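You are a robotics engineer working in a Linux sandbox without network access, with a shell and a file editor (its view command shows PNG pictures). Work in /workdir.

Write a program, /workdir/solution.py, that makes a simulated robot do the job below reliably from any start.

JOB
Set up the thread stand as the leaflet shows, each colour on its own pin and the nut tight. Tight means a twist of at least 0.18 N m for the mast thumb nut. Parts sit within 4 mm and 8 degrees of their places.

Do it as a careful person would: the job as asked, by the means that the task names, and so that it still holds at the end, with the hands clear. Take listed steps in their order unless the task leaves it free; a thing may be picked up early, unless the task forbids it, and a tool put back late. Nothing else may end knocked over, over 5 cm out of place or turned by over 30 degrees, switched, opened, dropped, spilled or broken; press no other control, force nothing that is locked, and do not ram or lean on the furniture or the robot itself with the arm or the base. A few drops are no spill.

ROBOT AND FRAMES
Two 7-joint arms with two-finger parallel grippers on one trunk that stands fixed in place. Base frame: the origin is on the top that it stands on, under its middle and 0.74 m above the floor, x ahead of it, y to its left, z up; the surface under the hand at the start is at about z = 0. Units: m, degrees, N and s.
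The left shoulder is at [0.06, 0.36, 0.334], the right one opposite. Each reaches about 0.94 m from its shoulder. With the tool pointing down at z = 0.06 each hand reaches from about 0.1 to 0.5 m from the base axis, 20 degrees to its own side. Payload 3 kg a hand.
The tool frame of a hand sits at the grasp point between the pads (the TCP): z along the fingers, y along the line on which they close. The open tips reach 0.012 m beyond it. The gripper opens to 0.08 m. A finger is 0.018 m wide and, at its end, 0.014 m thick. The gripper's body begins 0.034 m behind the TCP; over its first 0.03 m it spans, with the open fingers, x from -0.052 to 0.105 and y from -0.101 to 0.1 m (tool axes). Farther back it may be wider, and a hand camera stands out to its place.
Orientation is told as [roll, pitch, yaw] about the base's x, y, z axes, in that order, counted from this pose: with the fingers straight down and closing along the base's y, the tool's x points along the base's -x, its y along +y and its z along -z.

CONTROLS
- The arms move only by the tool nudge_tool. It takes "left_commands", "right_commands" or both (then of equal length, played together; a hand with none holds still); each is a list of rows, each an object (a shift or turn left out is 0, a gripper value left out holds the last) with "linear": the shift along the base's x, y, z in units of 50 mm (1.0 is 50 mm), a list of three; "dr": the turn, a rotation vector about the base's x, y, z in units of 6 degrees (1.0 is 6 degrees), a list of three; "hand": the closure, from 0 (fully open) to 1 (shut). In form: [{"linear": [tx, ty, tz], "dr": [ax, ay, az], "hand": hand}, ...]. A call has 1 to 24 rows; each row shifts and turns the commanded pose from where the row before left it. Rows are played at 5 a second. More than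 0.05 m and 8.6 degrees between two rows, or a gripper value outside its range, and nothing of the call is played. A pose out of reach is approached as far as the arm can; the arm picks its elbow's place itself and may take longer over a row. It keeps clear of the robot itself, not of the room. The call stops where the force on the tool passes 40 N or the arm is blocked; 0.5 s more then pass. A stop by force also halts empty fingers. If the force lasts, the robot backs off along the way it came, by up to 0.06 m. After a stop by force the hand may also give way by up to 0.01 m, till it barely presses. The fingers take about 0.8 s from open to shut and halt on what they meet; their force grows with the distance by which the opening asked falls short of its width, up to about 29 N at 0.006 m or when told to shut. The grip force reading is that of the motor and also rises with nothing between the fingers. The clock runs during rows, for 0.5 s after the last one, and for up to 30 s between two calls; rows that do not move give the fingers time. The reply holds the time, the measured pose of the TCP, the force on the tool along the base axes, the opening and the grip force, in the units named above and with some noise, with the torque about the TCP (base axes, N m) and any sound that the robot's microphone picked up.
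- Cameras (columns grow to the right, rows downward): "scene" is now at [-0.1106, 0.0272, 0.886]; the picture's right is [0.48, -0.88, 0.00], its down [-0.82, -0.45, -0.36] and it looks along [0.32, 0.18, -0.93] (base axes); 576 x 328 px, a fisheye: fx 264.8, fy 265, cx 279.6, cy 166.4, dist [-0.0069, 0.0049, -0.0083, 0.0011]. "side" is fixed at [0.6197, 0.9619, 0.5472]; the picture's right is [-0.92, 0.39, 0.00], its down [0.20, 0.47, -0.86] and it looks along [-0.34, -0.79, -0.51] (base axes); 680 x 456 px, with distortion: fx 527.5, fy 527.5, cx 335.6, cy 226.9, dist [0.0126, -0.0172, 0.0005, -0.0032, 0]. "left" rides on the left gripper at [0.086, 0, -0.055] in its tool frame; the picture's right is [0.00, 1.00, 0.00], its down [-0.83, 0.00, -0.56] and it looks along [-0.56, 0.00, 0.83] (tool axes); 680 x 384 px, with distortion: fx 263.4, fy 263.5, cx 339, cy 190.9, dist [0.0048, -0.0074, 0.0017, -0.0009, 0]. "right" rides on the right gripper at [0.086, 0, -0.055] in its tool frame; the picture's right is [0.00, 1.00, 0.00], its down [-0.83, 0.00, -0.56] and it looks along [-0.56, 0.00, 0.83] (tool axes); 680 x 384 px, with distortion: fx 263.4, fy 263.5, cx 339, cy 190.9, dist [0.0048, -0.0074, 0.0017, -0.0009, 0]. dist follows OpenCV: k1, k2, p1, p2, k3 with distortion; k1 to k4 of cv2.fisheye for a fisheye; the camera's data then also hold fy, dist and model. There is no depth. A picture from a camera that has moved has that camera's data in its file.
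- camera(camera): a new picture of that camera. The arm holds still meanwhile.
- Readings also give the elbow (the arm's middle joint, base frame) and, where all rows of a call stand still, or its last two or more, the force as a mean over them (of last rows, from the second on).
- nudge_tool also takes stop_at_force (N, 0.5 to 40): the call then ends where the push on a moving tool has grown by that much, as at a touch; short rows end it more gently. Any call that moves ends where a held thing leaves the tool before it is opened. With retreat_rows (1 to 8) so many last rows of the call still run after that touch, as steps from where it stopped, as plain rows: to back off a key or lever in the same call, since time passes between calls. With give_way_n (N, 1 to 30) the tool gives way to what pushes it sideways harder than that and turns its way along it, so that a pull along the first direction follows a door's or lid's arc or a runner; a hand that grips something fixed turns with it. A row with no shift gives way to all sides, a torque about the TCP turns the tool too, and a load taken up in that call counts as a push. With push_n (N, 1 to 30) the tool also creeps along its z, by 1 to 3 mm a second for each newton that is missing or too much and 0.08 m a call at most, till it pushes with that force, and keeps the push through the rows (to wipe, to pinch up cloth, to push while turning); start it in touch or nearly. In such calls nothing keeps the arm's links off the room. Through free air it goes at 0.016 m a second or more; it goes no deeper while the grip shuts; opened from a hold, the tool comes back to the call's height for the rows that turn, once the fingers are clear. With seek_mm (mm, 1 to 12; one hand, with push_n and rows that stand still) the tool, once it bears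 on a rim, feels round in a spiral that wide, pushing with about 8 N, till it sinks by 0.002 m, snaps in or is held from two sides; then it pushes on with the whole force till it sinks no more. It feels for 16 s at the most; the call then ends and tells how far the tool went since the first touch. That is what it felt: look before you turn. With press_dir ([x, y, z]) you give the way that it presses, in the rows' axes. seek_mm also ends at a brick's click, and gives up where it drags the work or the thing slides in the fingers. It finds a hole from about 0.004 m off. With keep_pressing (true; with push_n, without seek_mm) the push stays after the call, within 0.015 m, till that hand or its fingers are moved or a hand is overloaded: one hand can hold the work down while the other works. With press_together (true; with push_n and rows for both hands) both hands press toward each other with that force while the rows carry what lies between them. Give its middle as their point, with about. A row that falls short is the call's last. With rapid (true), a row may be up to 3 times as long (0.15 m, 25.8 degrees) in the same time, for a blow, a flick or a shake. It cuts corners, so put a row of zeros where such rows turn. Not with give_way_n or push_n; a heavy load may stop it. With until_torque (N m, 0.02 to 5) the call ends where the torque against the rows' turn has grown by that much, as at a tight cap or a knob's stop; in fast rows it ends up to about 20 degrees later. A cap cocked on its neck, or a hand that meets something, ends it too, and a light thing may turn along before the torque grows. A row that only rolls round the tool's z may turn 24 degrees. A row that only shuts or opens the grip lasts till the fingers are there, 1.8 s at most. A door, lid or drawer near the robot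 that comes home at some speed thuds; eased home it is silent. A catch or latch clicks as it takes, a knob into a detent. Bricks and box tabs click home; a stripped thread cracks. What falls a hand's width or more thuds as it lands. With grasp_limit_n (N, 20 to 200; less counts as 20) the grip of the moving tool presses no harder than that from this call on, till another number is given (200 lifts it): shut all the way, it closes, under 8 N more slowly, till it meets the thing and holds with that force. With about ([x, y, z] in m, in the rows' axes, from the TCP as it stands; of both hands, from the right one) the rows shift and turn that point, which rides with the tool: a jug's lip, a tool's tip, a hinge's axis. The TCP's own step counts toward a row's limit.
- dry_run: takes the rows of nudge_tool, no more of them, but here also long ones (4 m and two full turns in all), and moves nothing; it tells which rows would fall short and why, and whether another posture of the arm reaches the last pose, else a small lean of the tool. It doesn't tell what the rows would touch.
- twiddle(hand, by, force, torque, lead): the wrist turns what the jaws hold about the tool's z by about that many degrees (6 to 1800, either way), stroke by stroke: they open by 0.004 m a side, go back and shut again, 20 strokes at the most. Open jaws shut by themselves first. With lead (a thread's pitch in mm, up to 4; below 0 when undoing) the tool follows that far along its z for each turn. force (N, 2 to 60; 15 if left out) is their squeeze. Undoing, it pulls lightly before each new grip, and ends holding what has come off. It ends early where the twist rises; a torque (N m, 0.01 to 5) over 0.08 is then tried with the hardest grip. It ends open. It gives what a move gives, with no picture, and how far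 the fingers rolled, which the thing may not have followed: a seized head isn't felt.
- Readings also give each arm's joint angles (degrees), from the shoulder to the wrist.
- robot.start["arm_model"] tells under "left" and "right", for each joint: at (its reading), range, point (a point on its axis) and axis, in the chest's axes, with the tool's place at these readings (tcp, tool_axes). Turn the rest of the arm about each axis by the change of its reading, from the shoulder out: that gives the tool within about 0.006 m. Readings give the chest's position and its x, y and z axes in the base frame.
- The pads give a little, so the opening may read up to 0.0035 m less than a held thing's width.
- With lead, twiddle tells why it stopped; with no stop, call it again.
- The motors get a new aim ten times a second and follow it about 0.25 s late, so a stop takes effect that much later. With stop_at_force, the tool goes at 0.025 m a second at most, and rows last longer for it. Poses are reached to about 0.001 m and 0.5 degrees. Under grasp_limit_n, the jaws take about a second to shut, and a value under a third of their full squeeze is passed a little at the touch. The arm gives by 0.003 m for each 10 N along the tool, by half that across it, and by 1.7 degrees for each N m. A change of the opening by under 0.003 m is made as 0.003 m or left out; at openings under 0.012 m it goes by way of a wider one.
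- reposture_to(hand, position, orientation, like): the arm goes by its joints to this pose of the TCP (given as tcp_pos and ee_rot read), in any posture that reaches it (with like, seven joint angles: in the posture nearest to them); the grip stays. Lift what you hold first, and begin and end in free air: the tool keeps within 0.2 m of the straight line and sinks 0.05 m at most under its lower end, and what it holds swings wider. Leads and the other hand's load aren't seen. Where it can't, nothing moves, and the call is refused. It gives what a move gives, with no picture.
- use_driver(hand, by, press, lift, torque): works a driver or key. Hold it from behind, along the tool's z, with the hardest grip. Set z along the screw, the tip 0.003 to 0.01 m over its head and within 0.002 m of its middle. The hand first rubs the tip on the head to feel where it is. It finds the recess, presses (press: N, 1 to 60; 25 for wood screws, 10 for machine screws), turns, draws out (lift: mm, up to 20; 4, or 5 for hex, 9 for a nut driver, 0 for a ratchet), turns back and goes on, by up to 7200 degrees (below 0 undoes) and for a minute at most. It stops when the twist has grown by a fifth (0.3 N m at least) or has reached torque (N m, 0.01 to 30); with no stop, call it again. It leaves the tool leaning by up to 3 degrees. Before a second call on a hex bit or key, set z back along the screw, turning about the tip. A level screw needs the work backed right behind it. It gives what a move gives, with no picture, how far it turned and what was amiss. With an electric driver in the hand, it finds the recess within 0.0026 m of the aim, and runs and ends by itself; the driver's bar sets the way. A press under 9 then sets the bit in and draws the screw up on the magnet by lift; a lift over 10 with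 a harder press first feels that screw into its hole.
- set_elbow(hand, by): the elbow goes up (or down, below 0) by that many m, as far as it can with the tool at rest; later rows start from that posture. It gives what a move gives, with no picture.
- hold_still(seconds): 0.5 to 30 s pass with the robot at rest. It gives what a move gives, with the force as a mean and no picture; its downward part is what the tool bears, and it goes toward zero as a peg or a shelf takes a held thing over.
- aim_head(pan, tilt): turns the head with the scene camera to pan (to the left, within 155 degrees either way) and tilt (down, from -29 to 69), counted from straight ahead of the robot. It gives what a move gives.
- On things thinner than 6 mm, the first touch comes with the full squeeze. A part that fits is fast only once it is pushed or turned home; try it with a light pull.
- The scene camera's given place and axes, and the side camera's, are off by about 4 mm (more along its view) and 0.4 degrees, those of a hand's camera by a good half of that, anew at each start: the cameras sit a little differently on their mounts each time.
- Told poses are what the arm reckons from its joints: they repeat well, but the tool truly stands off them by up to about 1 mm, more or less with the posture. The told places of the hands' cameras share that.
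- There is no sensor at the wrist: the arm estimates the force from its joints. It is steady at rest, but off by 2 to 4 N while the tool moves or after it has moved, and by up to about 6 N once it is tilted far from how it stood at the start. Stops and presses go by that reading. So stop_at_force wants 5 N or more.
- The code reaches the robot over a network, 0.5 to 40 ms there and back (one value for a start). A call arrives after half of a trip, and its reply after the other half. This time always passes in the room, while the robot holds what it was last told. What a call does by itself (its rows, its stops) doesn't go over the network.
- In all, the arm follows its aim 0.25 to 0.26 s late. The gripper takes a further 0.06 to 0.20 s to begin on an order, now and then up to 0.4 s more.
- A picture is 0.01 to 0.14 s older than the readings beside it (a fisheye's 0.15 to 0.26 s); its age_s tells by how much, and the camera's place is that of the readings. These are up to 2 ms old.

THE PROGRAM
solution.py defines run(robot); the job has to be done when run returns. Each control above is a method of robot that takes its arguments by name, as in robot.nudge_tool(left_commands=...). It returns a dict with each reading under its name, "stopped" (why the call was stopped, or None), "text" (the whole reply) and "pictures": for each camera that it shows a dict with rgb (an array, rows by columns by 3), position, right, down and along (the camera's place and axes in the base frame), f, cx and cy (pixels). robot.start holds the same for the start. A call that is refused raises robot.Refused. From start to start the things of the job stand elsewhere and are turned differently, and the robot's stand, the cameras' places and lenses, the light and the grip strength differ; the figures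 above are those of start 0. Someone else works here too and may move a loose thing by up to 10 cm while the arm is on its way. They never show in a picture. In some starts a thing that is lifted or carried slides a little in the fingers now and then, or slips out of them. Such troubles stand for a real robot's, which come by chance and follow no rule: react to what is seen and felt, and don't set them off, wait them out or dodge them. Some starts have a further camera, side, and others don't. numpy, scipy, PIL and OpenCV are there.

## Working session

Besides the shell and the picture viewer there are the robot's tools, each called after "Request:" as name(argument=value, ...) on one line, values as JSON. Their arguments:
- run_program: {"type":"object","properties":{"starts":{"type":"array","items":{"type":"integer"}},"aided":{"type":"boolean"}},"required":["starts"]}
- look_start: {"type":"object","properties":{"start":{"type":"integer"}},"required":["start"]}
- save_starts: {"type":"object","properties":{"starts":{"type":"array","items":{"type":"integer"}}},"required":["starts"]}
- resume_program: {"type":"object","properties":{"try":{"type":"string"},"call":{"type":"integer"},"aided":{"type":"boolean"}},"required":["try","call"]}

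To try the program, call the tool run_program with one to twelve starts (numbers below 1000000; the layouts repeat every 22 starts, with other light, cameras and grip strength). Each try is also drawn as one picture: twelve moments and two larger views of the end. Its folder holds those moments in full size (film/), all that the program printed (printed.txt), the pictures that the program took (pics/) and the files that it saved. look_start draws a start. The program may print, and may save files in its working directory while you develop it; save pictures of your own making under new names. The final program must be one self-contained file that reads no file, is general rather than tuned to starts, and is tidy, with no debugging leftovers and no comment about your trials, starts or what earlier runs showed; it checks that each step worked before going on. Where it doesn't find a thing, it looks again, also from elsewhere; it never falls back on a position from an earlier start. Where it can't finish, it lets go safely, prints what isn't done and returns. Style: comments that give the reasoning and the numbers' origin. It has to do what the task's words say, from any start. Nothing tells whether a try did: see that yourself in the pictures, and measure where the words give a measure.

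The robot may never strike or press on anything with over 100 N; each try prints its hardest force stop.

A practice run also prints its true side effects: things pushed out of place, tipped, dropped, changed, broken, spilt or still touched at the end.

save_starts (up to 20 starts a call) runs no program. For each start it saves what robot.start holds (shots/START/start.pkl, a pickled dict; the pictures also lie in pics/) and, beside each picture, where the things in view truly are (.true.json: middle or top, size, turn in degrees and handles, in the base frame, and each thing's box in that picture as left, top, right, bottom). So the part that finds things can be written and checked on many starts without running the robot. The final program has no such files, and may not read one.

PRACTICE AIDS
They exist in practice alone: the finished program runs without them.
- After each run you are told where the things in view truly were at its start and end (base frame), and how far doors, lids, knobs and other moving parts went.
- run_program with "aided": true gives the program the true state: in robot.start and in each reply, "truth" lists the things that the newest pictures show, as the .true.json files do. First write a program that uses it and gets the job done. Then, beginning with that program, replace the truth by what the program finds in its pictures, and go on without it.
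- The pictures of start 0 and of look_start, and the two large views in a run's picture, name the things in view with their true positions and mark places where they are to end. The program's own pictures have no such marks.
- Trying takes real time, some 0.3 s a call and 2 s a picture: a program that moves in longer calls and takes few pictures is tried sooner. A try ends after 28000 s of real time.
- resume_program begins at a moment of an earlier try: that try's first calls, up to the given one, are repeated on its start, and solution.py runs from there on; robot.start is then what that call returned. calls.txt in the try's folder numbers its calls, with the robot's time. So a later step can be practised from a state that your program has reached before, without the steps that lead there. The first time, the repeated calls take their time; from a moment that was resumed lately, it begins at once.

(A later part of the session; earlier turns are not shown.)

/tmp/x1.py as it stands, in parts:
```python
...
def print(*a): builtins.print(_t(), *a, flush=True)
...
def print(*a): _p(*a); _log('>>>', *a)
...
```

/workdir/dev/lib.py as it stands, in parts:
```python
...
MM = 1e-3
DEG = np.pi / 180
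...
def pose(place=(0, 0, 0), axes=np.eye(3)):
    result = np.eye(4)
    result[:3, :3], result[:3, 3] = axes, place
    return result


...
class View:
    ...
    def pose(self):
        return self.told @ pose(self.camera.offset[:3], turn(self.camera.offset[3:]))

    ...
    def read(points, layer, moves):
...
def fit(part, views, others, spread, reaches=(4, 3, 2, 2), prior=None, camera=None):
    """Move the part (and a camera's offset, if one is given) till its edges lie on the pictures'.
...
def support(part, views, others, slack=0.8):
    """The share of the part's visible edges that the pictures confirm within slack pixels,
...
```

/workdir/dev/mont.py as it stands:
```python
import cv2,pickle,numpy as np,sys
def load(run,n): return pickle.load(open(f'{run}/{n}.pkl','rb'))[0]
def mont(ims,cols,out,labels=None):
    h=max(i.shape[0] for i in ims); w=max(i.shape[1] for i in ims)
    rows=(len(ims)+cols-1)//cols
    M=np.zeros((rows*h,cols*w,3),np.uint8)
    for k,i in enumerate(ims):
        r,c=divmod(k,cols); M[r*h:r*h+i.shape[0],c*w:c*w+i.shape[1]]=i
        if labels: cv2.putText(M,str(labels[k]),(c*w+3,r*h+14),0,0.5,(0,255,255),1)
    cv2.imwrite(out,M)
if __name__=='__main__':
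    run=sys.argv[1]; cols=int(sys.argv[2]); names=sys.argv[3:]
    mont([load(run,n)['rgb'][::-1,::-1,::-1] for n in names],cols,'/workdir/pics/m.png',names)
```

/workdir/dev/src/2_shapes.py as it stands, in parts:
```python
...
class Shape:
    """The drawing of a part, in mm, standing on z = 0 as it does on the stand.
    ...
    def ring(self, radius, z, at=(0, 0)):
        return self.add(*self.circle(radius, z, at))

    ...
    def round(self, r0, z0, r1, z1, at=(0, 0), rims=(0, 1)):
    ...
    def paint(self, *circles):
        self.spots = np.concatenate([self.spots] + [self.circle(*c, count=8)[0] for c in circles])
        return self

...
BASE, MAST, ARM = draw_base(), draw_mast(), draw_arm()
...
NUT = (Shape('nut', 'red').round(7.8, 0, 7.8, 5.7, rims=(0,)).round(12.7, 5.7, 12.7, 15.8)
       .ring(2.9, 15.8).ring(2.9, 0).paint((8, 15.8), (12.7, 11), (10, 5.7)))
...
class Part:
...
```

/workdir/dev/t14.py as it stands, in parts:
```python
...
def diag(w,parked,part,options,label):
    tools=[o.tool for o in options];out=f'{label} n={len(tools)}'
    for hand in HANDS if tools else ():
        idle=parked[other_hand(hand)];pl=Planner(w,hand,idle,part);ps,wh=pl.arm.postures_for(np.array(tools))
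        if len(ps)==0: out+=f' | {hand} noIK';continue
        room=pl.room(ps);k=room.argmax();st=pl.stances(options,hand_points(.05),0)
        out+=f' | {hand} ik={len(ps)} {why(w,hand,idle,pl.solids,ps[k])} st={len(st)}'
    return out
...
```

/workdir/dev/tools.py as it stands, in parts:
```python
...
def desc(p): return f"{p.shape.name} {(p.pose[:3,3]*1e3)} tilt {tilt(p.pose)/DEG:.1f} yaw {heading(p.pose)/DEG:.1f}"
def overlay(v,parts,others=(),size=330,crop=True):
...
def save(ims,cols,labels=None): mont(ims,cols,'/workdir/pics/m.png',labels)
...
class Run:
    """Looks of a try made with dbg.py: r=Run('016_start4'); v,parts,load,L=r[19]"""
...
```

View /workdir/runs/019_start5/film.png

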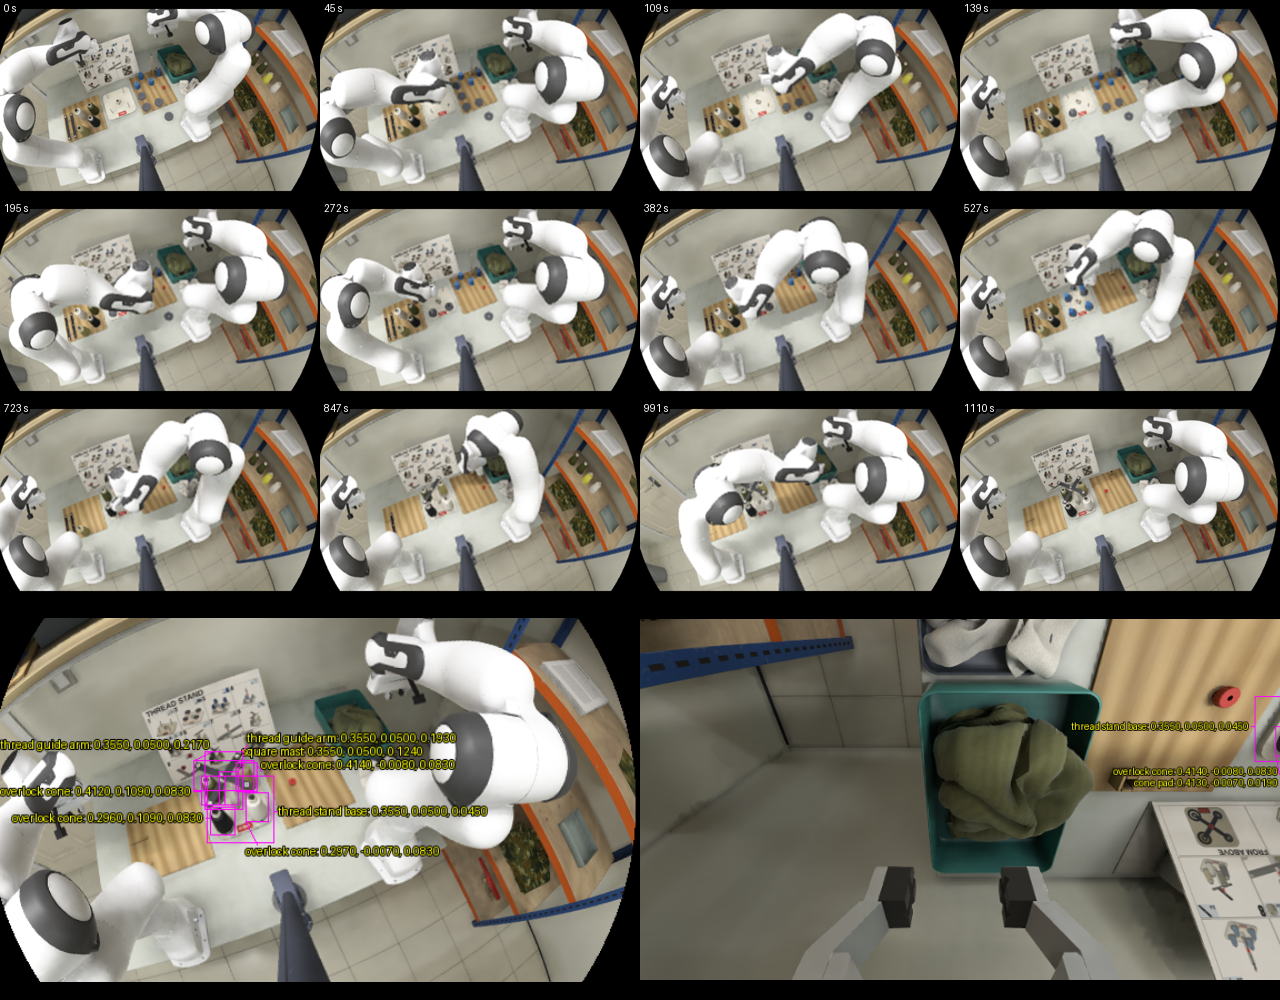

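```bash
cd /workdir/runs/019_start5; grep -E "LOAD|SITS|THREAD|TOOK" log.txt | cut -c1-175 | sed -n '28,200p'
```

```text
[ 415.6   66 c219 p48] LOAD 48 0.84 hold [-0.5  0.3 37.8] [0.  0.3 0. ] moved [-0.3 -0.3  0.6] ERR [-0.1  1.9  1. ] tt 0 ty 158.0
[ 423.4   66 c222 p48] THREAD True height -0.3 entry 66
[ 427.7   66 c225 p49] SITS True [49] holder [298.4  -6.5  25.3] tilt 1.6 yaw -0.0 s0.81 off [ 1.1  0.3 -0. ] ERR [0.9 2.  1.3] tt 0 ty 157.0
[ 458.8   67 c241 p51] TOOK holder [ 485.1 -158.3  123.6] tilt 0.1 yaw -109.9 s0.74 gap 35.6 lean 0
[ 465.4   67 c246 p52] LOAD 52 0.85 hold [ 1.7  0.5 35.5] [ 0.1  0.1 -0. ] moved [ 1.5 -0.5 -0.7] ERR [-0.1  1.   1. ] tt 0 ty -70.0
[ 471.5   67 c250 p53] LOAD 53 0.85 hold [ 1.6  0.5 35.9] [ 0.1  0.1 -0. ] moved [ 1.4 -0.6 -0.3] ERR [-0.2  1.1  0.9] tt 0 ty -70.0
[ 479.3   67 c253 p53] THREAD True height 1.2 entry 66
[ 483.6   67 c256 p54] SITS True [54] holder [413.  109.2  25.7] tilt 0.3 yaw 0.0 s0.79 off [0.2 0.1 0. ] ERR [0.1 1.3 1.7] tt 0 ty -70.0
[ 507.9   68 c269 p56] TOOK holder [ 461.5 -288.   115.6] tilt 0.0 yaw -80.1 s0.66 gap 32.8 lean 10
[ 517.5   69 c275 p57] LOAD 57 0.75 hold [-0.6 -0.9 46.2] [ 0.8 -0.4  0.6] moved [-1.1  0.1  0.6] ERR [1.6 0.4 1.5] tt 0 ty 127.0
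[ 523.5   69 c279 p58] LOAD 58 0.71 hold [-0.8 -1.6 46.3] [ 0.9 -0.1  0.6] moved [-1.2  0.8  0.7] ERR [1.6 1.1 1.5] tt 1 ty 127.0
[ 531.4   69 c282 p58] THREAD True height 0.5 entry 66
[ 535.4   69 c285 p59] SITS True [59] holder [414.6  -6.6  26. ] tilt 0.8 yaw -0.0 s0.75 off [-0.1  0.6  0.8] ERR [1.2 0.5 2. ] tt 0 ty 127.0
[ 552.4   69 c295 p61] TOOK mast [ 486.  -244.2   71.4] tilt 0.0 yaw -0.0 s0.78 gap 10.1 lean 0
[ 560.2   69 c300 p62] LOAD 62 0.85 hold [ -0.2  -0.6 190.1] [0.3 0.5 0.2] moved [ 1.1 -0.5 -1.1] ERR [0.6 1.7 1.1] tt 0 ty -45.0
[ 568.0   70 c304 p63] LOAD 63 0.88 hold [ -0.7  -0.1 190.2] [0.3 0.7 0.3] moved [ 1.4 -1.  -0.9] ERR [0.9 1.8 0.4] tt 1 ty -45.0
[ 574.0   70 c307 p63] THREAD True height 0.3 entry 32
[ 578.4   70 c310 p64] SITS False [64] mast [354.7  49.3  21.5] tilt 0.3 yaw 41.0 s0.69 off [-1.7 -1.   6.6] ERR [-0.9 -0.5  7.5] tt 0 ty -45.0
[ 586.1   70 c317 p66] SITS True [64, 65, 66] mast [355.5  51.   16. ] tilt 0.1 yaw 43.6 s0.68 off [ 0.1 -0.2  1. ] ERR [0.4 1.2 2. ] tt 0 ty -45.0
[ 606.9   79 c325 p68] TOOK cone [272.5 236.5  69.4] tilt 0.3 yaw -20.3 s0.90 gap 47.6 lean 0
[ 613.8   79 c329 p69] LOAD 69 0.88 hold [-0.7 -1.2 92.3] [ 0.   0.2 -0. ] moved [-0.2  1.1  0.3] ERR [1.3 0.3 0.9] tt 0 ty 154.0
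[ 619.9   79 c333 p70] LOAD 70 0.91 hold [-0.7 -0.9 92.2] [-0.   0.2  0. ] moved [-0.3  1.   0.2] ERR [1.7 0.9 0.9] tt 0 ty 154.0
[ 630.2   79 c337 p70] THREAD True height -0.3 entry 66
[ 634.5   79 c340 p71] SITS True [71] cone [297.9 109.3  25.4] tilt 0.3 yaw 0.1 s0.88 off [ 0.3  0.  -0.3] ERR [1.6 0.5 1.4] tt 0 ty 154.0
[ 653.7   86 c348 p73] TOOK cone [356.7 222.4  68.8] tilt 0.0 yaw -29.6 s0.86 gap 47.3 lean 0
[ 659.1   86 c352 p74] LOAD 74 0.87 hold [-0.9 -0.8 92.1] [0.4 0.1 0. ] moved [-0.4  0.2 -0.2] ERR [2.  1.5 1.5] tt 0 ty -71.0
[ 665.1   86 c356 p75] LOAD 75 0.93 hold [-1.3 -0.7 92.4] [0.4 0.2 0. ] moved [-0.6  0.1  0.1] ERR [1.5 0.5 0.6] tt 0 ty -70.0
[ 675.5   86 c360 p75] THREAD True height 0.0 entry 66
[ 679.7   87 c363 p76] SITS True [76] cone [413.6 109.3  25.3] tilt 0.3 yaw 0.2 s0.92 off [-0.2  0.   0.2] ERR [1.3 0.4 1.3] tt 0 ty -70.0
[ 696.9   91 c372 p78] TOOK cone [356.1 319.   68.9] tilt 0.0 yaw 9.7 s0.80 gap 46.8 lean 0
[ 704.9   91 c378 p79] LOAD 79 0.84 hold [-0.9 -0.5 92.3] [ 0.2  0.6 -0. ] moved [0.3 0.2 0.3] ERR [0.6 0.9 1. ] tt 1 ty -70.0
[ 710.9   91 c382 p80] LOAD 80 0.77 hold [-0.9 -0.8 92.1] [ 0.4  0.4 -0. ] moved [-0.   0.2  0.1] ERR [0.5 1.7 2. ] tt 1 ty -70.0
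[ 721.3   91 c386 p80] THREAD True height -0.1 entry 66
[ 725.5   91 c389 p81] SITS True [81] cone [297.5  -6.5  25.4] tilt 0.3 yaw 0.0 s0.73 off [-0.3  0.5 -0.2] ERR [0.7 0.7 1.4] tt 0 ty -70.0
[ 744.4   95 c399 p83] TOOK cone [235.9 321.6  70.8] tilt 0.1 yaw 110.5 s0.75 gap 47.3 lean 20
[ 752.9   95 c405 p84] LOAD 84 0.90 hold [ 0.4  0.1 92.3] [-0.1  0.   0.2] moved [ 0.4  0.2 -0.4] ERR [0.1 0.4 2.3] tt 0 ty -146.0
[ 759.0   95 c409 p85] LOAD 85 0.90 hold [ 0.4  0.1 92.1] [-0.1 -0.   0.2] moved [ 0.2  0.2 -0.5] ERR [0.1 0.4 2. ] tt 0 ty -146.0
[ 761.3   95 c412 p86] LOAD 86 0.91 hold [ 0.5  0.3 92.4] [-0.2  0.1  0.3] moved [ 0.5  0.1 -0.3] ERR [1.  0.2 1.5] tt 0 ty -146.0
[ 773.5   95 c417 p86] THREAD True height -1.0 entry 66
[ 802.8   96 c432 p89] TOOK guide arm [319.3 460.6 153.2] tilt 0.3 yaw -0.1 s0.93 gap 19.6 lean 10
[ 810.0   96 c436 p90] LOAD 90 0.90 hold [-0.3 -0.   8.6] [ 0.   0.1 -0.1] moved [-0.   0.   0.1] ERR [-0.6  0.1  0.7] tt 0 ty -47.0
[ 814.8   96 c440 p91] LOAD 91 0.94 hold [-0.2 -0.3  8.7] [ 0.   0.1 -0. ] moved [0.1 0.3 0.2] ERR [0.4 0.4 0.7] tt 1 ty -45.0
[ 822.1   96 c443 p91] THREAD True height 8.9 entry 44
[ 826.3   97 c446 p92] SITS True [92] guide arm [355.   50.5 191.3] tilt 0.7 yaw 137.6 s0.52 off [-0.9  0.3 -0.3] ERR [-0.   0.5  1.4] tt 0 ty -45.0
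[ 898.1  100 c486 p99] TOOK spacer [ 514.  -290.9  145.8] tilt 0.0 yaw -89.9 s0.95 gap 22.1 lean 10
[ 905.8  100 c491 p100] LOAD 100 0.86 hold [-1.4 -0.  16. ] [-0.1  0.   0.1] moved [-1.6  0.1  0.6] 
[ 910.4  100 c495 p101] LOAD 101 0.90 hold [-1.4  0.2 15.6] [-0. -0.  0.] moved [-1.7 -0.2  0.3] 
[ 912.7  100 c498 p102] LOAD 102 0.91 hold [-1.6  0.1 15.5] [-0. -0.  0.] moved [-1.9 -0.1  0.2] 
[ 920.0  100 c501 p102] THREAD True height 0.5 entry 38
[ 924.1  100 c504 p103] SITS True [103] spacer [353.8  50.4 197.1] tilt 0.2 yaw 45.6 s0.92 off [-0.6  0.8 -0.6] 
[ 948.6  101 c515 p105] TOOK guide arm [318.6 410.7 150.2] tilt 0.3 yaw -0.0 s0.92 gap 19.6 lean 20
[ 954.5  101 c519 p106] LOAD 106 0.95 hold [-1.  -0.7 12.6] [0.  0.6 0.1] moved [-0.7  0.7  0.4] ERR [0.2 0.8 0.5] tt 0 ty 46.0
[ 959.2  102 c523 p107] LOAD 107 0.92 hold [-0.9 -1.  11.8] [0.  0.2 0.1] moved [-0.5  1.  -0.4] ERR [-0.1  1.2  0.4] tt 1 ty 45.0
[ 965.5  102 c526 p107] THREAD True height 1.2 entry 20
[ 990.5  102 c539 p110] TOOK nut [ 340.  -273.6  144.2] tilt 0.1 yaw -19.8 s0.84 gap 24.1 lean 0
[ 997.0  102 c544 p111] LOAD 111 0.75 hold [ 0.9 -1.1 14.6] [ 0.2  4.8 -0.1] moved [ 1.5  1.  -1.4] 
[1002.3  102 c548 p112] LOAD 112 0.72 hold [ 1.9 -1.5 13.8] [-0.1  5.7  0. ] moved [ 2.6  1.5 -2.3] 
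[1007.1  103 c552 p113] LOAD 113 0.66 hold [ 5.6 -1.  12.4] [ 0.1  6.7 -0. ] moved [ 6.4  1.  -4.2] 
[1009.4  103 c555 p114] LOAD 114 0.65 hold [ 5.7 -1.2 12.3] [ 0.1  6.9 -0. ] moved [ 6.6  1.2 -4.3] 
[1011.8  103 c558 p115] LOAD 115 0.66 hold [ 5.8 -0.9 12. ] [-0.2  7.2  0.1] moved [ 6.7  1.  -4.7] 
[1016.4  103 c561 p115] THREAD False height 18.3 entry 14
[1018.8  103 c564 p116] LOAD 116 0.64 hold [ 5.8 -1.  11.9] [-0.5  7.1  0.2] moved [ 6.7  1.2 -4.8] 
[1021.2  103 c567 p117] LOAD 117 0.64 hold [ 5.9 -1.  11.5] [-0.8  7.1  0.4] moved [ 6.7  1.2 -5.2] 
[1025.7  103 c571 p118] LOAD 118 0.72 hold [ 4.2 -1.4 13. ] [-1.2  6.7  0.5] moved [ 5.1  1.7 -3.5] 
[1030.4  103 c575 p119] LOAD 119 0.71 hold [ 5.8 -1.1 11.6] [-1.   6.8  0.4] moved [ 6.6  1.4 -5. ] 
[1032.7  104 c578 p120] LOAD 120 0.71 hold [ 5.6 -1.  11.9] [-0.7  6.8  0.3] moved [ 6.4  1.2 -4.7] 
[1035.1  104 c581 p121] LOAD 121 0.73 hold [ 5.7 -1.  11.6] [-0.6  6.9  0.2] moved [ 6.5  1.2 -5. ] 
[1037.4  104 c584 p122] LOAD 122 0.77 hold [ 4.3 -1.6 12.6] [-0.9  6.8  0.4] moved [ 5.2  1.9 -3.9] 
[1041.8  104 c587 p122] THREAD False height 18.8 entry 14
[1044.1  104 c590 p123] LOAD 123 0.72 hold [ 5.5 -0.9 12.2] [-0.9  6.8  0.4] moved [ 6.4  1.1 -4.4] 
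[1046.5  104 c593 p124] LOAD 124 0.75 hold [ 5.4 -1.2 12. ] [-0.8  6.8  0.3] moved [ 6.2  1.4 -4.6] 
[1048.8  104 c596 p125] LOAD 125 0.70 hold [ 5.7 -1.1 12. ] [-0.8  6.8  0.3] moved [ 6.5  1.4 -4.6] 
[1051.3  104 c599 p126] LOAD 126 0.73 hold [ 4.7 -1.3 12.4] [-1.2  6.5  0.5] moved [ 5.5  1.6 -4.1] 
```

```bash
cd /workdir/dev; export OMP_NUM_THREADS=1; python3 - <<'EOF'
from tools import *
r=Run('019_start5')
ims=[]
for n in (109,110,111,112,115,128):
    v,parts,load,l=r[n]
    nut=[p for p in parts if p.shape is NUT]
    ims.append(overlay(v,nut,size=384))
    print(n,desc(nut[0]),l['gap'])
for n in (111,112):
    v,parts,load,l=r[n]
    m=[p for p in parts if p.shape is MAST][0]
    ims.append(overlay(v,[m],[p for p in parts if p is not m],crop=False)[:,148:532])
save(ims,4)
EOF
```

```text
109 nut [ 341.1 -273.6    9. ] tilt 0.0 yaw 0.1 0.0364
110 nut [ 340.2 -274.3    8.2] tilt 0.0 yaw 0.1 0.0364
111 nut [334.2  72.  257.7] tilt 0.4 yaw 43.7 0.0241
112 nut [322.9  68.4 256.8] tilt 3.1 yaw 37.2 0.0241
115 nut [336.8  50.4 247.5] tilt 3.0 yaw 33.7 0.0241
128 nut [ 360.4 -164.4   14.7] tilt 0.0 yaw 90.0 0.0364
```

View /workdir/pics/m.png

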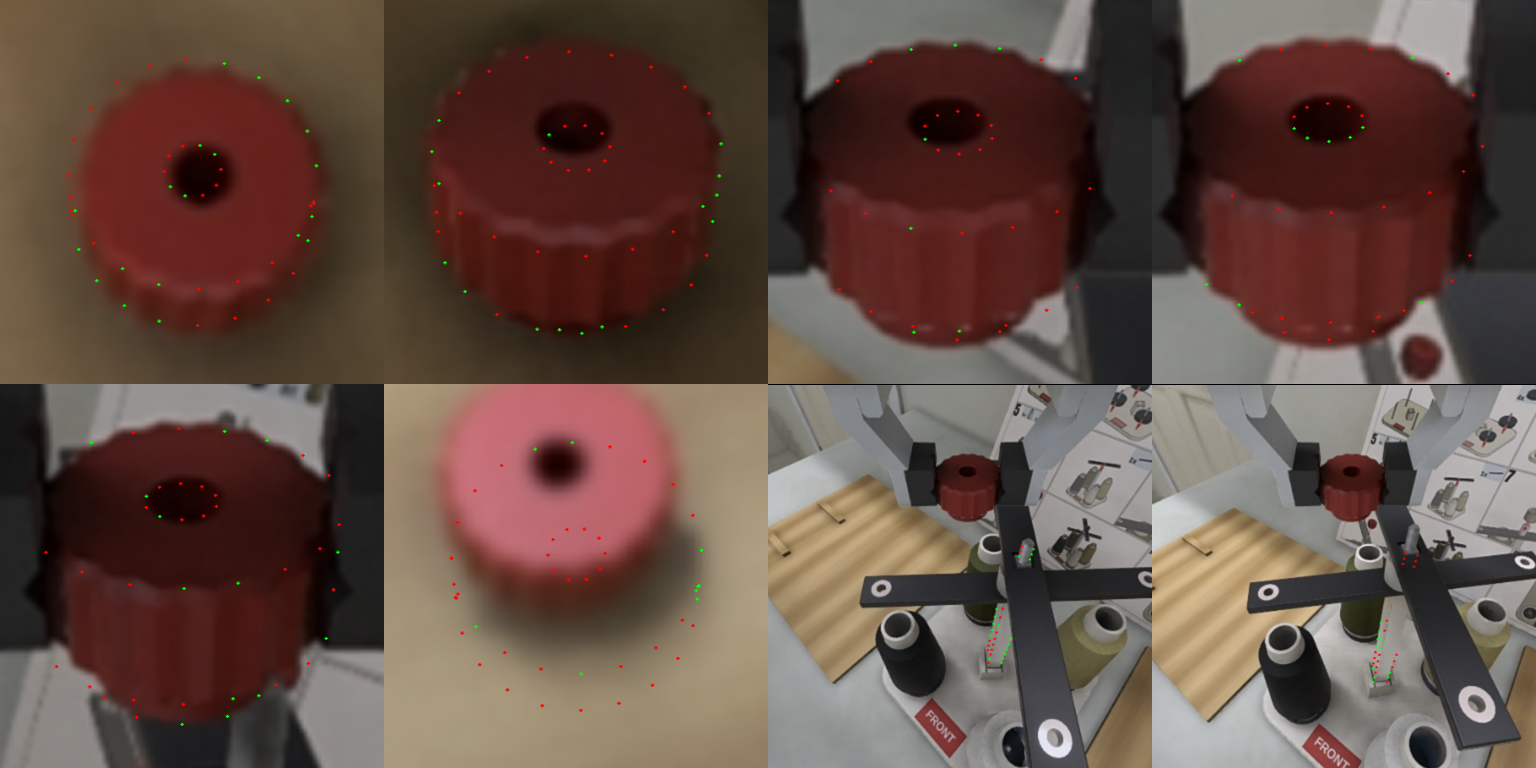

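```bash
cd /workdir/runs/019_start5; n=$(grep -n "spacer has slipped" log.txt | head -1 | cut -d: -f1); sed -n "$((n-8)),$((n))p" log.txt | cut -c1-250; n=$(grep -n "did not get hold" log.txt | head -1 | cut -d: -f1); sed -n "$((n-7)),$((n+1))p" log.txt | cut -c1-200; n=$(grep -n "REFUSED" log.txt | head -1 | cut -d: -f1); sed -n "$((n-3)),$((n+4))p" log.txt | cut -c1-200; cd ../019_start4; grep -E "LOAD|SITS|THREAD|TOOK|TRACK" log.txt | cut -c1-175 | head -22;  n=$(grep -n "pad has slipped" log.txt | head -1 | cut -d: -f1); sed -n "$((n-7)),$((n))p" log.txt | cut -c1-280
```

```text
[ 839.5   98 c454 p92]   repos r 1.8s [ 513.  -290.1  161.7] [  0.  -10.1 -90.2] F[-1.5 -1.5  0.4] gap 35.3 dq [ 29.  13. -18.  -4.  -4.  -7.  45.] err 1.6 room 22 
[ 839.5   98 c455 p93]   look 93
[ 844.9   98 c456 p93]   nudge r 5.4s [ 513.2 -291.6   50.3] [  0.  -10.  -90.1] F[ 0.  -0.6  1.4] gap 35.3 stop_at_force=7 
[ 844.9   98 c457 p94]   look 94
[ 846.8   98 c458 p94]   nudge r 1.9s [ 513.  -291.3   24.8] [  0.  -10.  -90.1] F[-0.5  0.1  1.7] gap 35.3 stop_at_force=7 
[ 848.4   98 c459 p94]   nudge r 1.6s [ 513.  -291.2   24.9] [  0.  -10.  -90.1] F[-0.4  0.3  1.9] gap 22.7  
[ 850.4   98 c460 p94]   nudge r 2.0s [ 512.8 -291.2   66.8] [  0.  -10.  -90.1] F[-0.7 -1.4 -0.9] gap 0.0 stop_at_force=20 stopped in row 2 (right hand): the held thing left the tool; the commanded pose is now the
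[ 852.1   98 c461 p94]   hold_ r 1.7s [ 512.8 -291.1   66.6] [  0.  -10.  -90.1] F[-0.6 -1.4 -0.9] gap 0.0 seconds=1.2 
[ 852.1   98 c461 p94] >>> Once more: the spacer has slipped out of the fingers.
[ 194.5   44 c104 p26]   repos l 1.9s [ 254.3 -110.1  160.4] [  0.1  -0.2 -89.8] F[-0.8  0.3  1.5] gap 69.4 dq [-14.  10.   4. -14.   0.   4.  -1.] err 0.4 room 22 
[ 194.5   44 c105 p27]   look 27
[ 201.0   44 c106 p27]   nudge l 6.5s [ 252.8 -112.4   42.8] [ -0.3   0.1 -89.8] F[-0.1  0.9 -0.5] gap 69.4 stop_at_force=7 
[ 201.0   44 c107 p28]   look 28
[ 203.1   45 c108 p28]   nudge l 2.1s [ 252.6 -110.8   22.2] [  0.   -0.2 -89.9] F[ 0.1 -0.2 -0.3] gap 69.4 stop_at_force=7 
[ 204.8   45 c109 p28]   nudge l 1.7s [ 252.6 -110.9   22.2] [  0.   -0.2 -89.9] F[ 0.  -0.1 -0.2] gap 0.0  
[ 206.5   45 c110 p28]   nudge l 1.7s [ 252.6 -110.8   22.1] [  0.   -0.2 -89.9] F[ 0.  -0.2 -0.3] gap 69.2  
[ 206.5   45 c110 p28] >>> Once more: the jaws did not get hold of a pad.
[ 206.5   51 c110 p28] PLAN right pad [ 252.6 -111.4    8.1] tilt 0.0 yaw 0.3 s0.52 -> pad for green cost 3.8
[ 279.3   58 c145 p34] PLAN left pad [ 141.3 -219.6    0.8] tilt 0.0 yaw 0.0 s0.84 -> pad for khaki cost 5.4
[ 283.7   58 c146 p34]   nudge l 4.4s [412.1 108.7 159.8] [ -0.3  -0.3 -40. ] F[-0.8 -0.2  0.7] gap 68.9  
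[ 285.1   58 c147 p34]   repos l 1.4s [323.9 -77.3 163.6] [ -1.   -5.1 -75.3] F[ 1.  -0.2  0.8] gap 68.9 dq [-21.   9.  -2. -12.  -3.  -1.  15.] err 3.0 room 22 
[ 285.1   58 c148 p34] REFUSED reposture_to left reposture_to was refused: it found no way there; nothing moved
[ 285.1   58 c148 p34] >>> Once more: reposture_to was refused: it found no way there; nothing moved.
[ 285.1   61 c148 p34] PLAN left pad [ 141.3 -219.6    0.8] tilt 0.0 yaw 0.0 s0.84 -> pad for khaki cost 5.4
[ 289.5   61 c149 p34]   repos l 4.4s [ 220.9 -150.2  223.1] [  0.7 -15.6 -96.7] F[-1.3  0.4 -0.2] gap 68.9 dq [  6.  -6. -20.   0.  -9.  -4.  15.] err 10.1 room 22 
[ 291.0   61 c150 p34]   repos l 1.5s [ 141.2 -219.5  162.7] [   0.2  -19.9 -130.2] F[-1.5  0.7  0.6] gap 68.9 dq [ 20.  21. -27. -10.  10.  -3.  21.] err 0.3 room 22 
[ 107.6   25 c62 p18] TOOK pad [339.3  -9.8 146.5] tilt 0.0 yaw -49.7 s0.97 gap 49.3 lean 0
[ 112.7   25 c66 p19] LOAD 19 0.91 hold [-0.8 -0.6 14.5] [-0.2  0.  -0.2] moved [-0.9  0.7  0.2] ERR [-0.6  1.3  1. ] tt 0 ty -71.0
[ 112.7   25 c66 p19] TRACK [19] base [415.4 145.5   1.3] tilt 0.2 yaw -0.7 s0.88 ERR [-1.6  2.5  1.3] tt 0 ty -91.0 | 
[ 118.8   25 c70 p20] LOAD 20 0.93 hold [-1.2 -0.8 14.7] [-0.1 -0.1 -0.3] moved [-1.2  0.8  0.5] ERR [-0.5  0.9  1. ] tt 0 ty -71.0
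[ 118.8   25 c70 p20] TRACK [19, 20] base [415.3 145.5   1.2] tilt 0.2 yaw -0.7 s0.89 ERR [-1.7  2.5  1.2] tt 0 ty -91.0 | 
[ 124.3   25 c73 p20] THREAD False height 71.3 entry 76
[ 127.0   25 c76 p21] LOAD 21 0.93 hold [-0.8 -0.8 14.8] [ 0.1 -0.5  0. ] moved [-1.   0.7  0.5] ERR [-0.2  1.8  0.9] tt 0 ty -68.0
[ 127.0   25 c76 p21] TRACK [19, 21] base [415.4 145.6   1.4] tilt 0.1 yaw -0.6 s0.89 ERR [-1.6  2.6  1.4] tt 0 ty -91.0 | 
[ 132.4   25 c79 p21] THREAD False height 71.7 entry 76
[ 135.2   25 c82 p22] LOAD 22 0.94 hold [-0.7 -0.6 15. ] [ 0.  -1.1  0.1] moved [-1.1  0.6  0.7] ERR [-0.5  0.6  0.1] tt 1 ty -67.0
[ 135.2   25 c82 p22] TRACK [19, 22] base [415.4 145.3   1.2] tilt 0.1 yaw -0.7 s0.88 ERR [-1.6  2.3  1.2] tt 0 ty -91.0 | 
[ 140.3   25 c85 p22] THREAD False height 75.0 entry 76
[ 142.9   25 c88 p23] LOAD 23 0.94 hold [-0.7 -0.7 14.5] [-0.1 -1.3  0.2] moved [-1.   0.8  0.2] ERR [0.4 1.7 0.4] tt 0 ty -67.0
[ 142.9   25 c88 p23] TRACK [19, 23] base [415.4 145.6   1.3] tilt 0.2 yaw -0.6 s0.88 ERR [-1.6  2.6  1.3] tt 0 ty -91.0 | 
[ 149.8   25 c91 p23] THREAD True height 33.2 entry 76
[ 154.1   25 c94 p24] TRACK [24] base [415.5 145.2   1.5] tilt 0.2 yaw -0.7 s0.90 ERR [-1.5  2.2  1.5] tt 0 ty -91.0 | 
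[ 154.1   25 c94 p24] SITS True [24] pad [359.2 203.4  15. ] tilt 0.3 yaw -0.7 s0.99 off [ 0.9 -0.4 -0.7] ERR [-0.8  1.4  1. ] tt 0 ty -65.0
[ 176.6   28 c103 p26] TOOK pad [340.9 -92.7 145.7] tilt 0.1 yaw -20.1 s0.98 gap 49.0 lean 0
[ 205.1   31 c115 p28] TOOK pad [219.1   0.9 145.8] tilt 0.1 yaw -0.0 s0.96 gap 49.3 lean 0
[ 210.1   31 c119 p29] LOAD 29 0.91 hold [-0.3 -0.9 14.3] [-0.  -0.2 -0.3] moved [-0.4  0.9  0.3] ERR [-0.2  1.2  0.9] tt 0 ty -6.0
[ 210.1   31 c119 p29] TRACK [29] base [415.1 145.4   1.6] tilt 0.2 yaw -0.7 s0.78 ERR [-1.9  2.4  1.6] tt 0 ty -91.0 | 
[ 216.2   31 c123 p30] LOAD 30 0.88 hold [-0.1 -0.7 14.4] [-0.  -0.3 -0.4] moved [-0.3  0.7  0.4] ERR [0.2 1.7 0.7] tt 0 ty -7.0
[ 168.8   28 c101 p26]   nudge r 1.8s [343.1 -93.2  23.2] [  0.    0.  -20.1] F[-1.   0.6  0.8] gap 69.2 stop_at_force=7 
[ 170.2   28 c102 p26]   nudge r 1.4s [343.2 -94.3  23.2] [  0.    0.  -20.1] F[-0.9  0.6  0.5] gap 49.0  
[ 176.6   28 c103 p26]   nudge r 6.4s [341.5 -92.9 159.9] [  0.    0.  -20.1] F[-0.4 -0.6  0.2] gap 49.0 stop_at_force=20 
[ 176.6   28 c103 p26] TOOK pad [340.9 -92.7 145.7] tilt 0.1 yaw -20.1 s0.98 gap 49.0 lean 0
[ 179.7   28 c104 p26]   repos r 3.1s [357.4  87.3 162.9] [  0.2   0.  -10.9] F[-0.7 -0.1  0.6] gap 48.2 dq [ 11.  21.   3. -28.   1.   7.   3.] err 1.4 room 22 
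[ 181.3   28 c105 p26]   nudge r 1.6s [362.6 117.8 161.9] [  0.1   0.1 -11. ] F[-1.6 -1.   0.8] gap 25.2 stop_at_force=7 stopped in row 2 (right hand): the held thing left the tool; the commanded pose is now the
[ 183.0   28 c106 p26]   hold_ r 1.7s [362.6 117.8 161.8] [  0.1   0.  -11. ] F[-1.4 -1.   0.9] gap 0.0 seconds=1.2 
[ 183.0   28 c106 p26] >>> Once more: the pad has slipped out of the fingers.
```

```bash
cd /workdir/runs/019_start5; n=$(grep -n "does not come to rest" log.txt | head -1 | cut -d: -f1); sed -n "$((n+12)),\$p" log.txt | cut -c1-190 | head -30; cd /workdir/dev;  python3 - <<'EOF'
from tools import *
r=Run('019_start5')
ims=[]
for n in (129,130,131,132):
    v,parts,load,l=r[n]
    nut=[p for p in parts if p.shape is NUT]
    ims.append(overlay(v,nut,size=300))
save(ims,4)
EOF
```

```text
[1075.7  105 c610 p127] PLAN right nut [ 360.4 -164.4   14.7] tilt 0.0 yaw 90.0 s0.73 -> nut cost 2.8
[1077.9  105 c611 p127]   nudge l 2.2s [ 361.8 -162.2  162.9] [ -0.6 -16.4  90.4] F[-0.9 -1.2  1.3] gap 35.3  
[1080.1  105 c612 p127]   repos l 2.2s [507.5   0.8 244.6] [ -4.6   4.2 174.1] F[-0.6 -0.6  0.3] gap 35.3 dq [ 19. -21.   6.  18. -10. -16. -57.] err 0.2 room 19 
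[1082.2  105 c613 p127]   repos l 2.1s [567.  217.5 317.4] [ 18.1   2.2 -99.1] F[-0.6 -1.1  1.3] gap 35.3 dq [ 20. -21.   5.  18.  -9. -16. -57.] err 0.4 room 7 
[1084.2  105 c614 p127]   repos l 2.0s [380.  500.1 300.2] [ 0.  -0.2  0. ] F[-1.   0.5  1. ] gap 35.3 dq [ 25. -24.  14.  18.  -3.  23. -57.] err 0.3 room 22 
[1085.8  105 c615 p127]   nudge r 1.6s [ 379.8 -499.7  300. ] [-0.2  0.  -0.2] F[-0.1 -0.9 -0.4] gap 36.4  
[1087.3  105 c616 p127]   repos r 1.5s [ 421.3 -329.1  229. ] [ 0.   0.2 34.8] F[-0.3 -0.7  0.4] gap 36.4 dq [ 28.  10.   0.   4.   0. -14.  -7.] err 0.3 room 22 
[1088.8  105 c617 p127]   repos r 1.5s [ 360.1 -165.   159.6] [ 0.1  0.1 70. ] F[ 0.  -0.9 -0.1] gap 36.4 dq [ 28.  10.   0.   4.   0. -14.  -7.] err 0.7 room 22 
[1088.8  105 c618 p128]   look 128
[1088.8  105 c618 p128] >>> Once more: things have changed round a nut.
[1088.8  106 c618 p128] PLAN right nut [ 363.1 -159.     4.9] tilt 0.0 yaw 90.0 s0.36 -> nut cost 4.5
[1090.3  106 c619 p128]   repos r 1.5s [ 362.8 -158.7  160. ] [ 0.1  0.  69.9] F[-0.7 -1.7  0.1] gap 36.4 dq [ 1.  1. -1. -1. -0. -0.  1.] err 1.0 room 22 
[1090.3  106 c620 p129]   look 129
[1090.3  106 c620 p129] >>> A nut has been moved by 9 mm.
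[1090.3  106 c620 p129] >>> Once more: things have changed round a nut.
[1090.3  106 c620 p129] PLAN right nut [ 363.4 -151.     7.7] tilt 0.0 yaw 0.0 s0.36 -> nut cost 5.4
[1091.8  106 c621 p129]   repos r 1.5s [ 363.7 -150.6  159.9] [ 0.1  0.  69.8] F[ 0.6 -0.9  0.9] gap 36.4 dq [ 2.  1. -1. -1. -1. -0.  1.] err 1.6 room 22 
[1091.8  106 c622 p130]   look 130
[1091.8  107 c622 p130] >>> Once more: things have changed round a nut.
[1091.8  107 c622 p130] PLAN right nut [ 365.4 -151.1    4.6] tilt 7.6 yaw 0.4 s0.79 -> nut cost 8.3
[1093.9  107 c623 p130]   repos r 2.1s [ 364.5 -149.4  161.9] [  1.    7.4 130.3] F[ 0.6 -0.9 -1.4] gap 36.4 dq [ 13.   0. -12.  -1. -19.   2. -43.] err 2.8 room 22 
[1093.9  107 c624 p131]   look 131
[1093.9  107 c624 p131] >>> Once more: things have changed round a nut.
[1093.9  107 c624 p131] PLAN right nut [ 359.7 -152.1    2.2] tilt 6.9 yaw -0.3 s0.87 -> nut cost 10.0
[1095.7  107 c625 p131]   repos r 1.8s [ 359.9 -150.3  161.4] [-0.9  7.  89.5] F[-0.2 -0.5  0.6] gap 36.4 dq [-2.  0.  3. -1.  5.  3. 36.] err 1.8 room 22 
[1095.7  107 c626 p132]   look 132
[1095.7  107 c626 p132] >>> Once more: things have changed round a nut.
[1095.7  110 c626 p132] >>> Once more: no way is found to take a nut.
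[1095.7  112 c626 p132] >>> Once more: no way is found to take a nut.
[1095.7  115 c626 p132] >>> Once more: no way is found to take a nut.
```

View /workdir/pics/m.png

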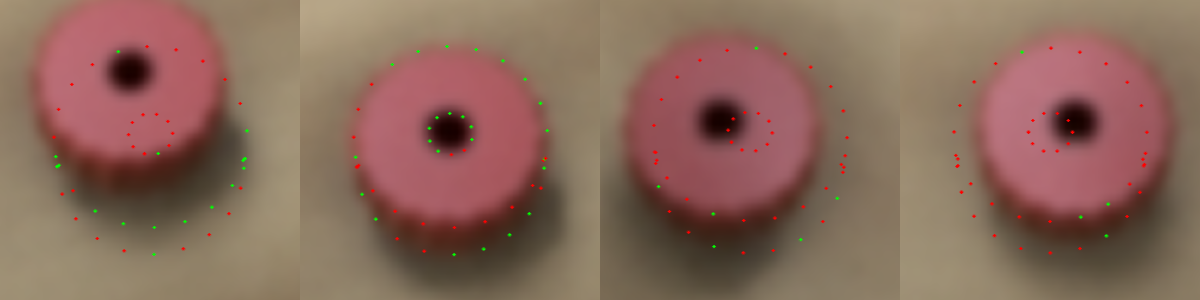

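```bash
cd /workdir/dev; export OMP_NUM_THREADS=1; cat > t15.py <<'EOF'
from tools import *
from scipy.optimize import minimize
r=Run('019_start5')
A=[r[n][0] for n in (109,110)];B=[r[n][0] for n in (128,129,130,131,132)]
v,_,load,l=r[111];C=[v]
def mk(p):
    rk,z0,z1,rc,rh=p
    return Shape('nut','red').round(rc,0,rc,z0,rims=(0,)).round(rk,z0,rk,z1).ring(rh,z1).ring(rh,0).paint((8,z1),(rk,11),(10,z0))
S=[.02,.02,.5*MM,.1*DEG,.1*DEG,10*DEG]
def ev(p,show=False):
    sh=mk(p);tot=0;ims=[]
    for vs,T,sp,w in ((A,pose([.3402,-.2743,.009]),S,1),(B,pose([.3625,-.151,.009]),S,1),(C,load.pose,(l['tool'][:3,:3],[2*MM,2*MM,.5*MM,.1*DEG,.1*DEG,DEG]),.7)):
        q=Part(sh,T);fit(q,vs,[],sp,(6,4,3,2,2));s=support(q,vs,[],.7)[0];tot+=w*s
        if show: print(desc(q),round(s,2)); ims+=[overlay(x,[q],size=380) for x in vs[-2:]]
    if show: save(ims,5)
    return -tot
p=np.array([12.7,5.7,15.8,7.8,2.9]);print(ev(p))
best=min((minimize(ev,p0,method='Nelder-Mead',options=dict(maxfev=120,initial_simplex=np.r_[[p0],p0+np.diag([-.4,.8,.6,.6,.4])])) for p0 in (p,np.array([12.3,4.5,15.5,8,3.2]))),key=lambda r:r.fun)
print(np.round(best.x,2).tolist(),best.fun);ev(best.x,True)
EOF
python3 t15.py
```

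```text
-1.663659741849504
[11.44, 2.53, 16.31, 7.83, 3.07] -1.9488419645759631
nut [ 339.7 -273.9   10.6] tilt 0.0 yaw 0.0 0.79
nut [ 362.5 -152.4    9.9] tilt 0.0 yaw 0.0 0.61
nut [334.6  73.8 257.2] tilt 0.4 yaw 43.7 0.78
```

View /workdir/pics/m.png

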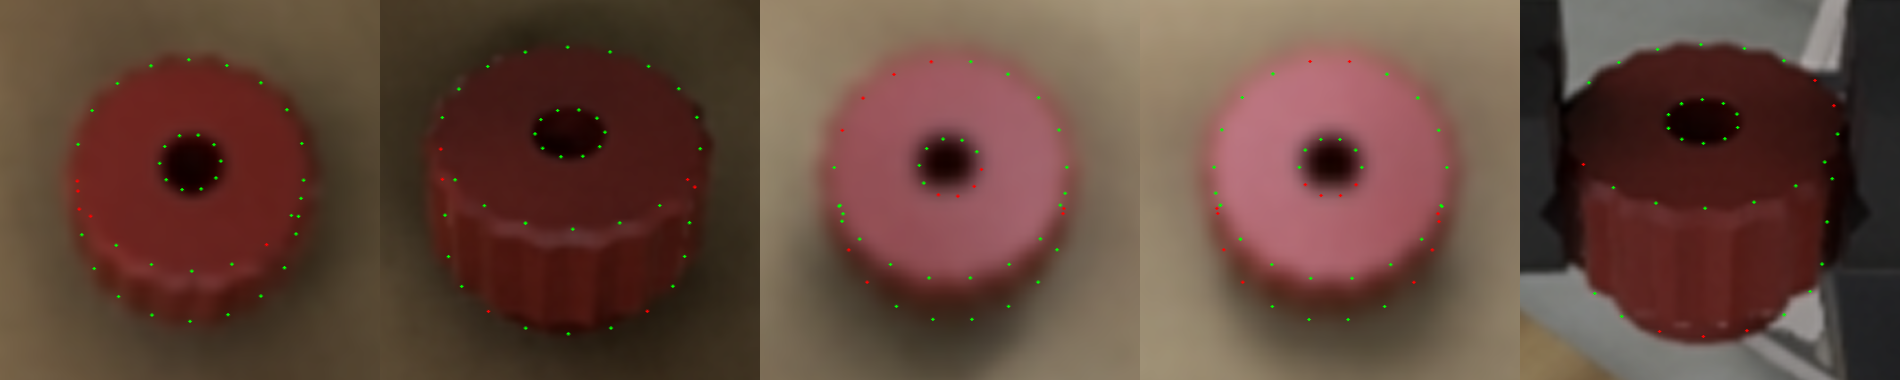

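```bash
cd /workdir/dev; export OMP_NUM_THREADS=1; python3 - <<'EOF'
s=open('t15.py').read()
s=s.replace("rk,z0,z1,rc,rh=p","rk,z0,z1,rt,rh=p;rc=7.8").replace(".round(rk,z0,rk,z1).ring(rh,z1)",".round(rk,z0,rk,z1-.5,rims=(0,)).ring(rt,z1).ring(rh,z1)").replace("S=[.02,.02,.5*MM","S=[.02,.02,.15*MM").replace("2*MM,2*MM,.5*MM","2*MM,2*MM,.3*MM")
s=s.replace("np.array([12.7,5.7,15.8,7.8,2.9])","np.array([12.2,5.5,16.5,11.7,3.1])").replace("for p0 in (p,np.array([12.3,4.5,15.5,8,3.2]))","for p0 in (p,np.array([12.3,4.5,17.3,11.8,3.1]),np.array([12,6,18,11.5,3.1]))").replace("-.4,.8,.6,.6,.4","-.3,.8,.5,.3,.2").replace("print(np.round(best.x","ev(p,True);print(np.round(best.x")
open('t15.py','w').write(s)
EOF
python3 t15.py
```

```text
-1.4679596931901011
nut [ 340.3 -274.2    9.4] tilt 0.0 yaw -0.0 0.58
nut [ 362.7 -152.1    9.1] tilt 0.0 yaw 0.0 0.56
nut [334.2  73.2 257.4] tilt 0.3 yaw 43.7 0.48
[12.58, 6.09, 17.24, 11.39, 3.12] -1.985699188762112
nut [ 340.  -273.9    9.3] tilt 0.0 yaw 0.0 0.8
nut [ 362.6 -152.5    9.2] tilt 0.0 yaw -0.0 0.65
nut [333.7  72.9 257.2] tilt 0.3 yaw 43.7 0.77
```

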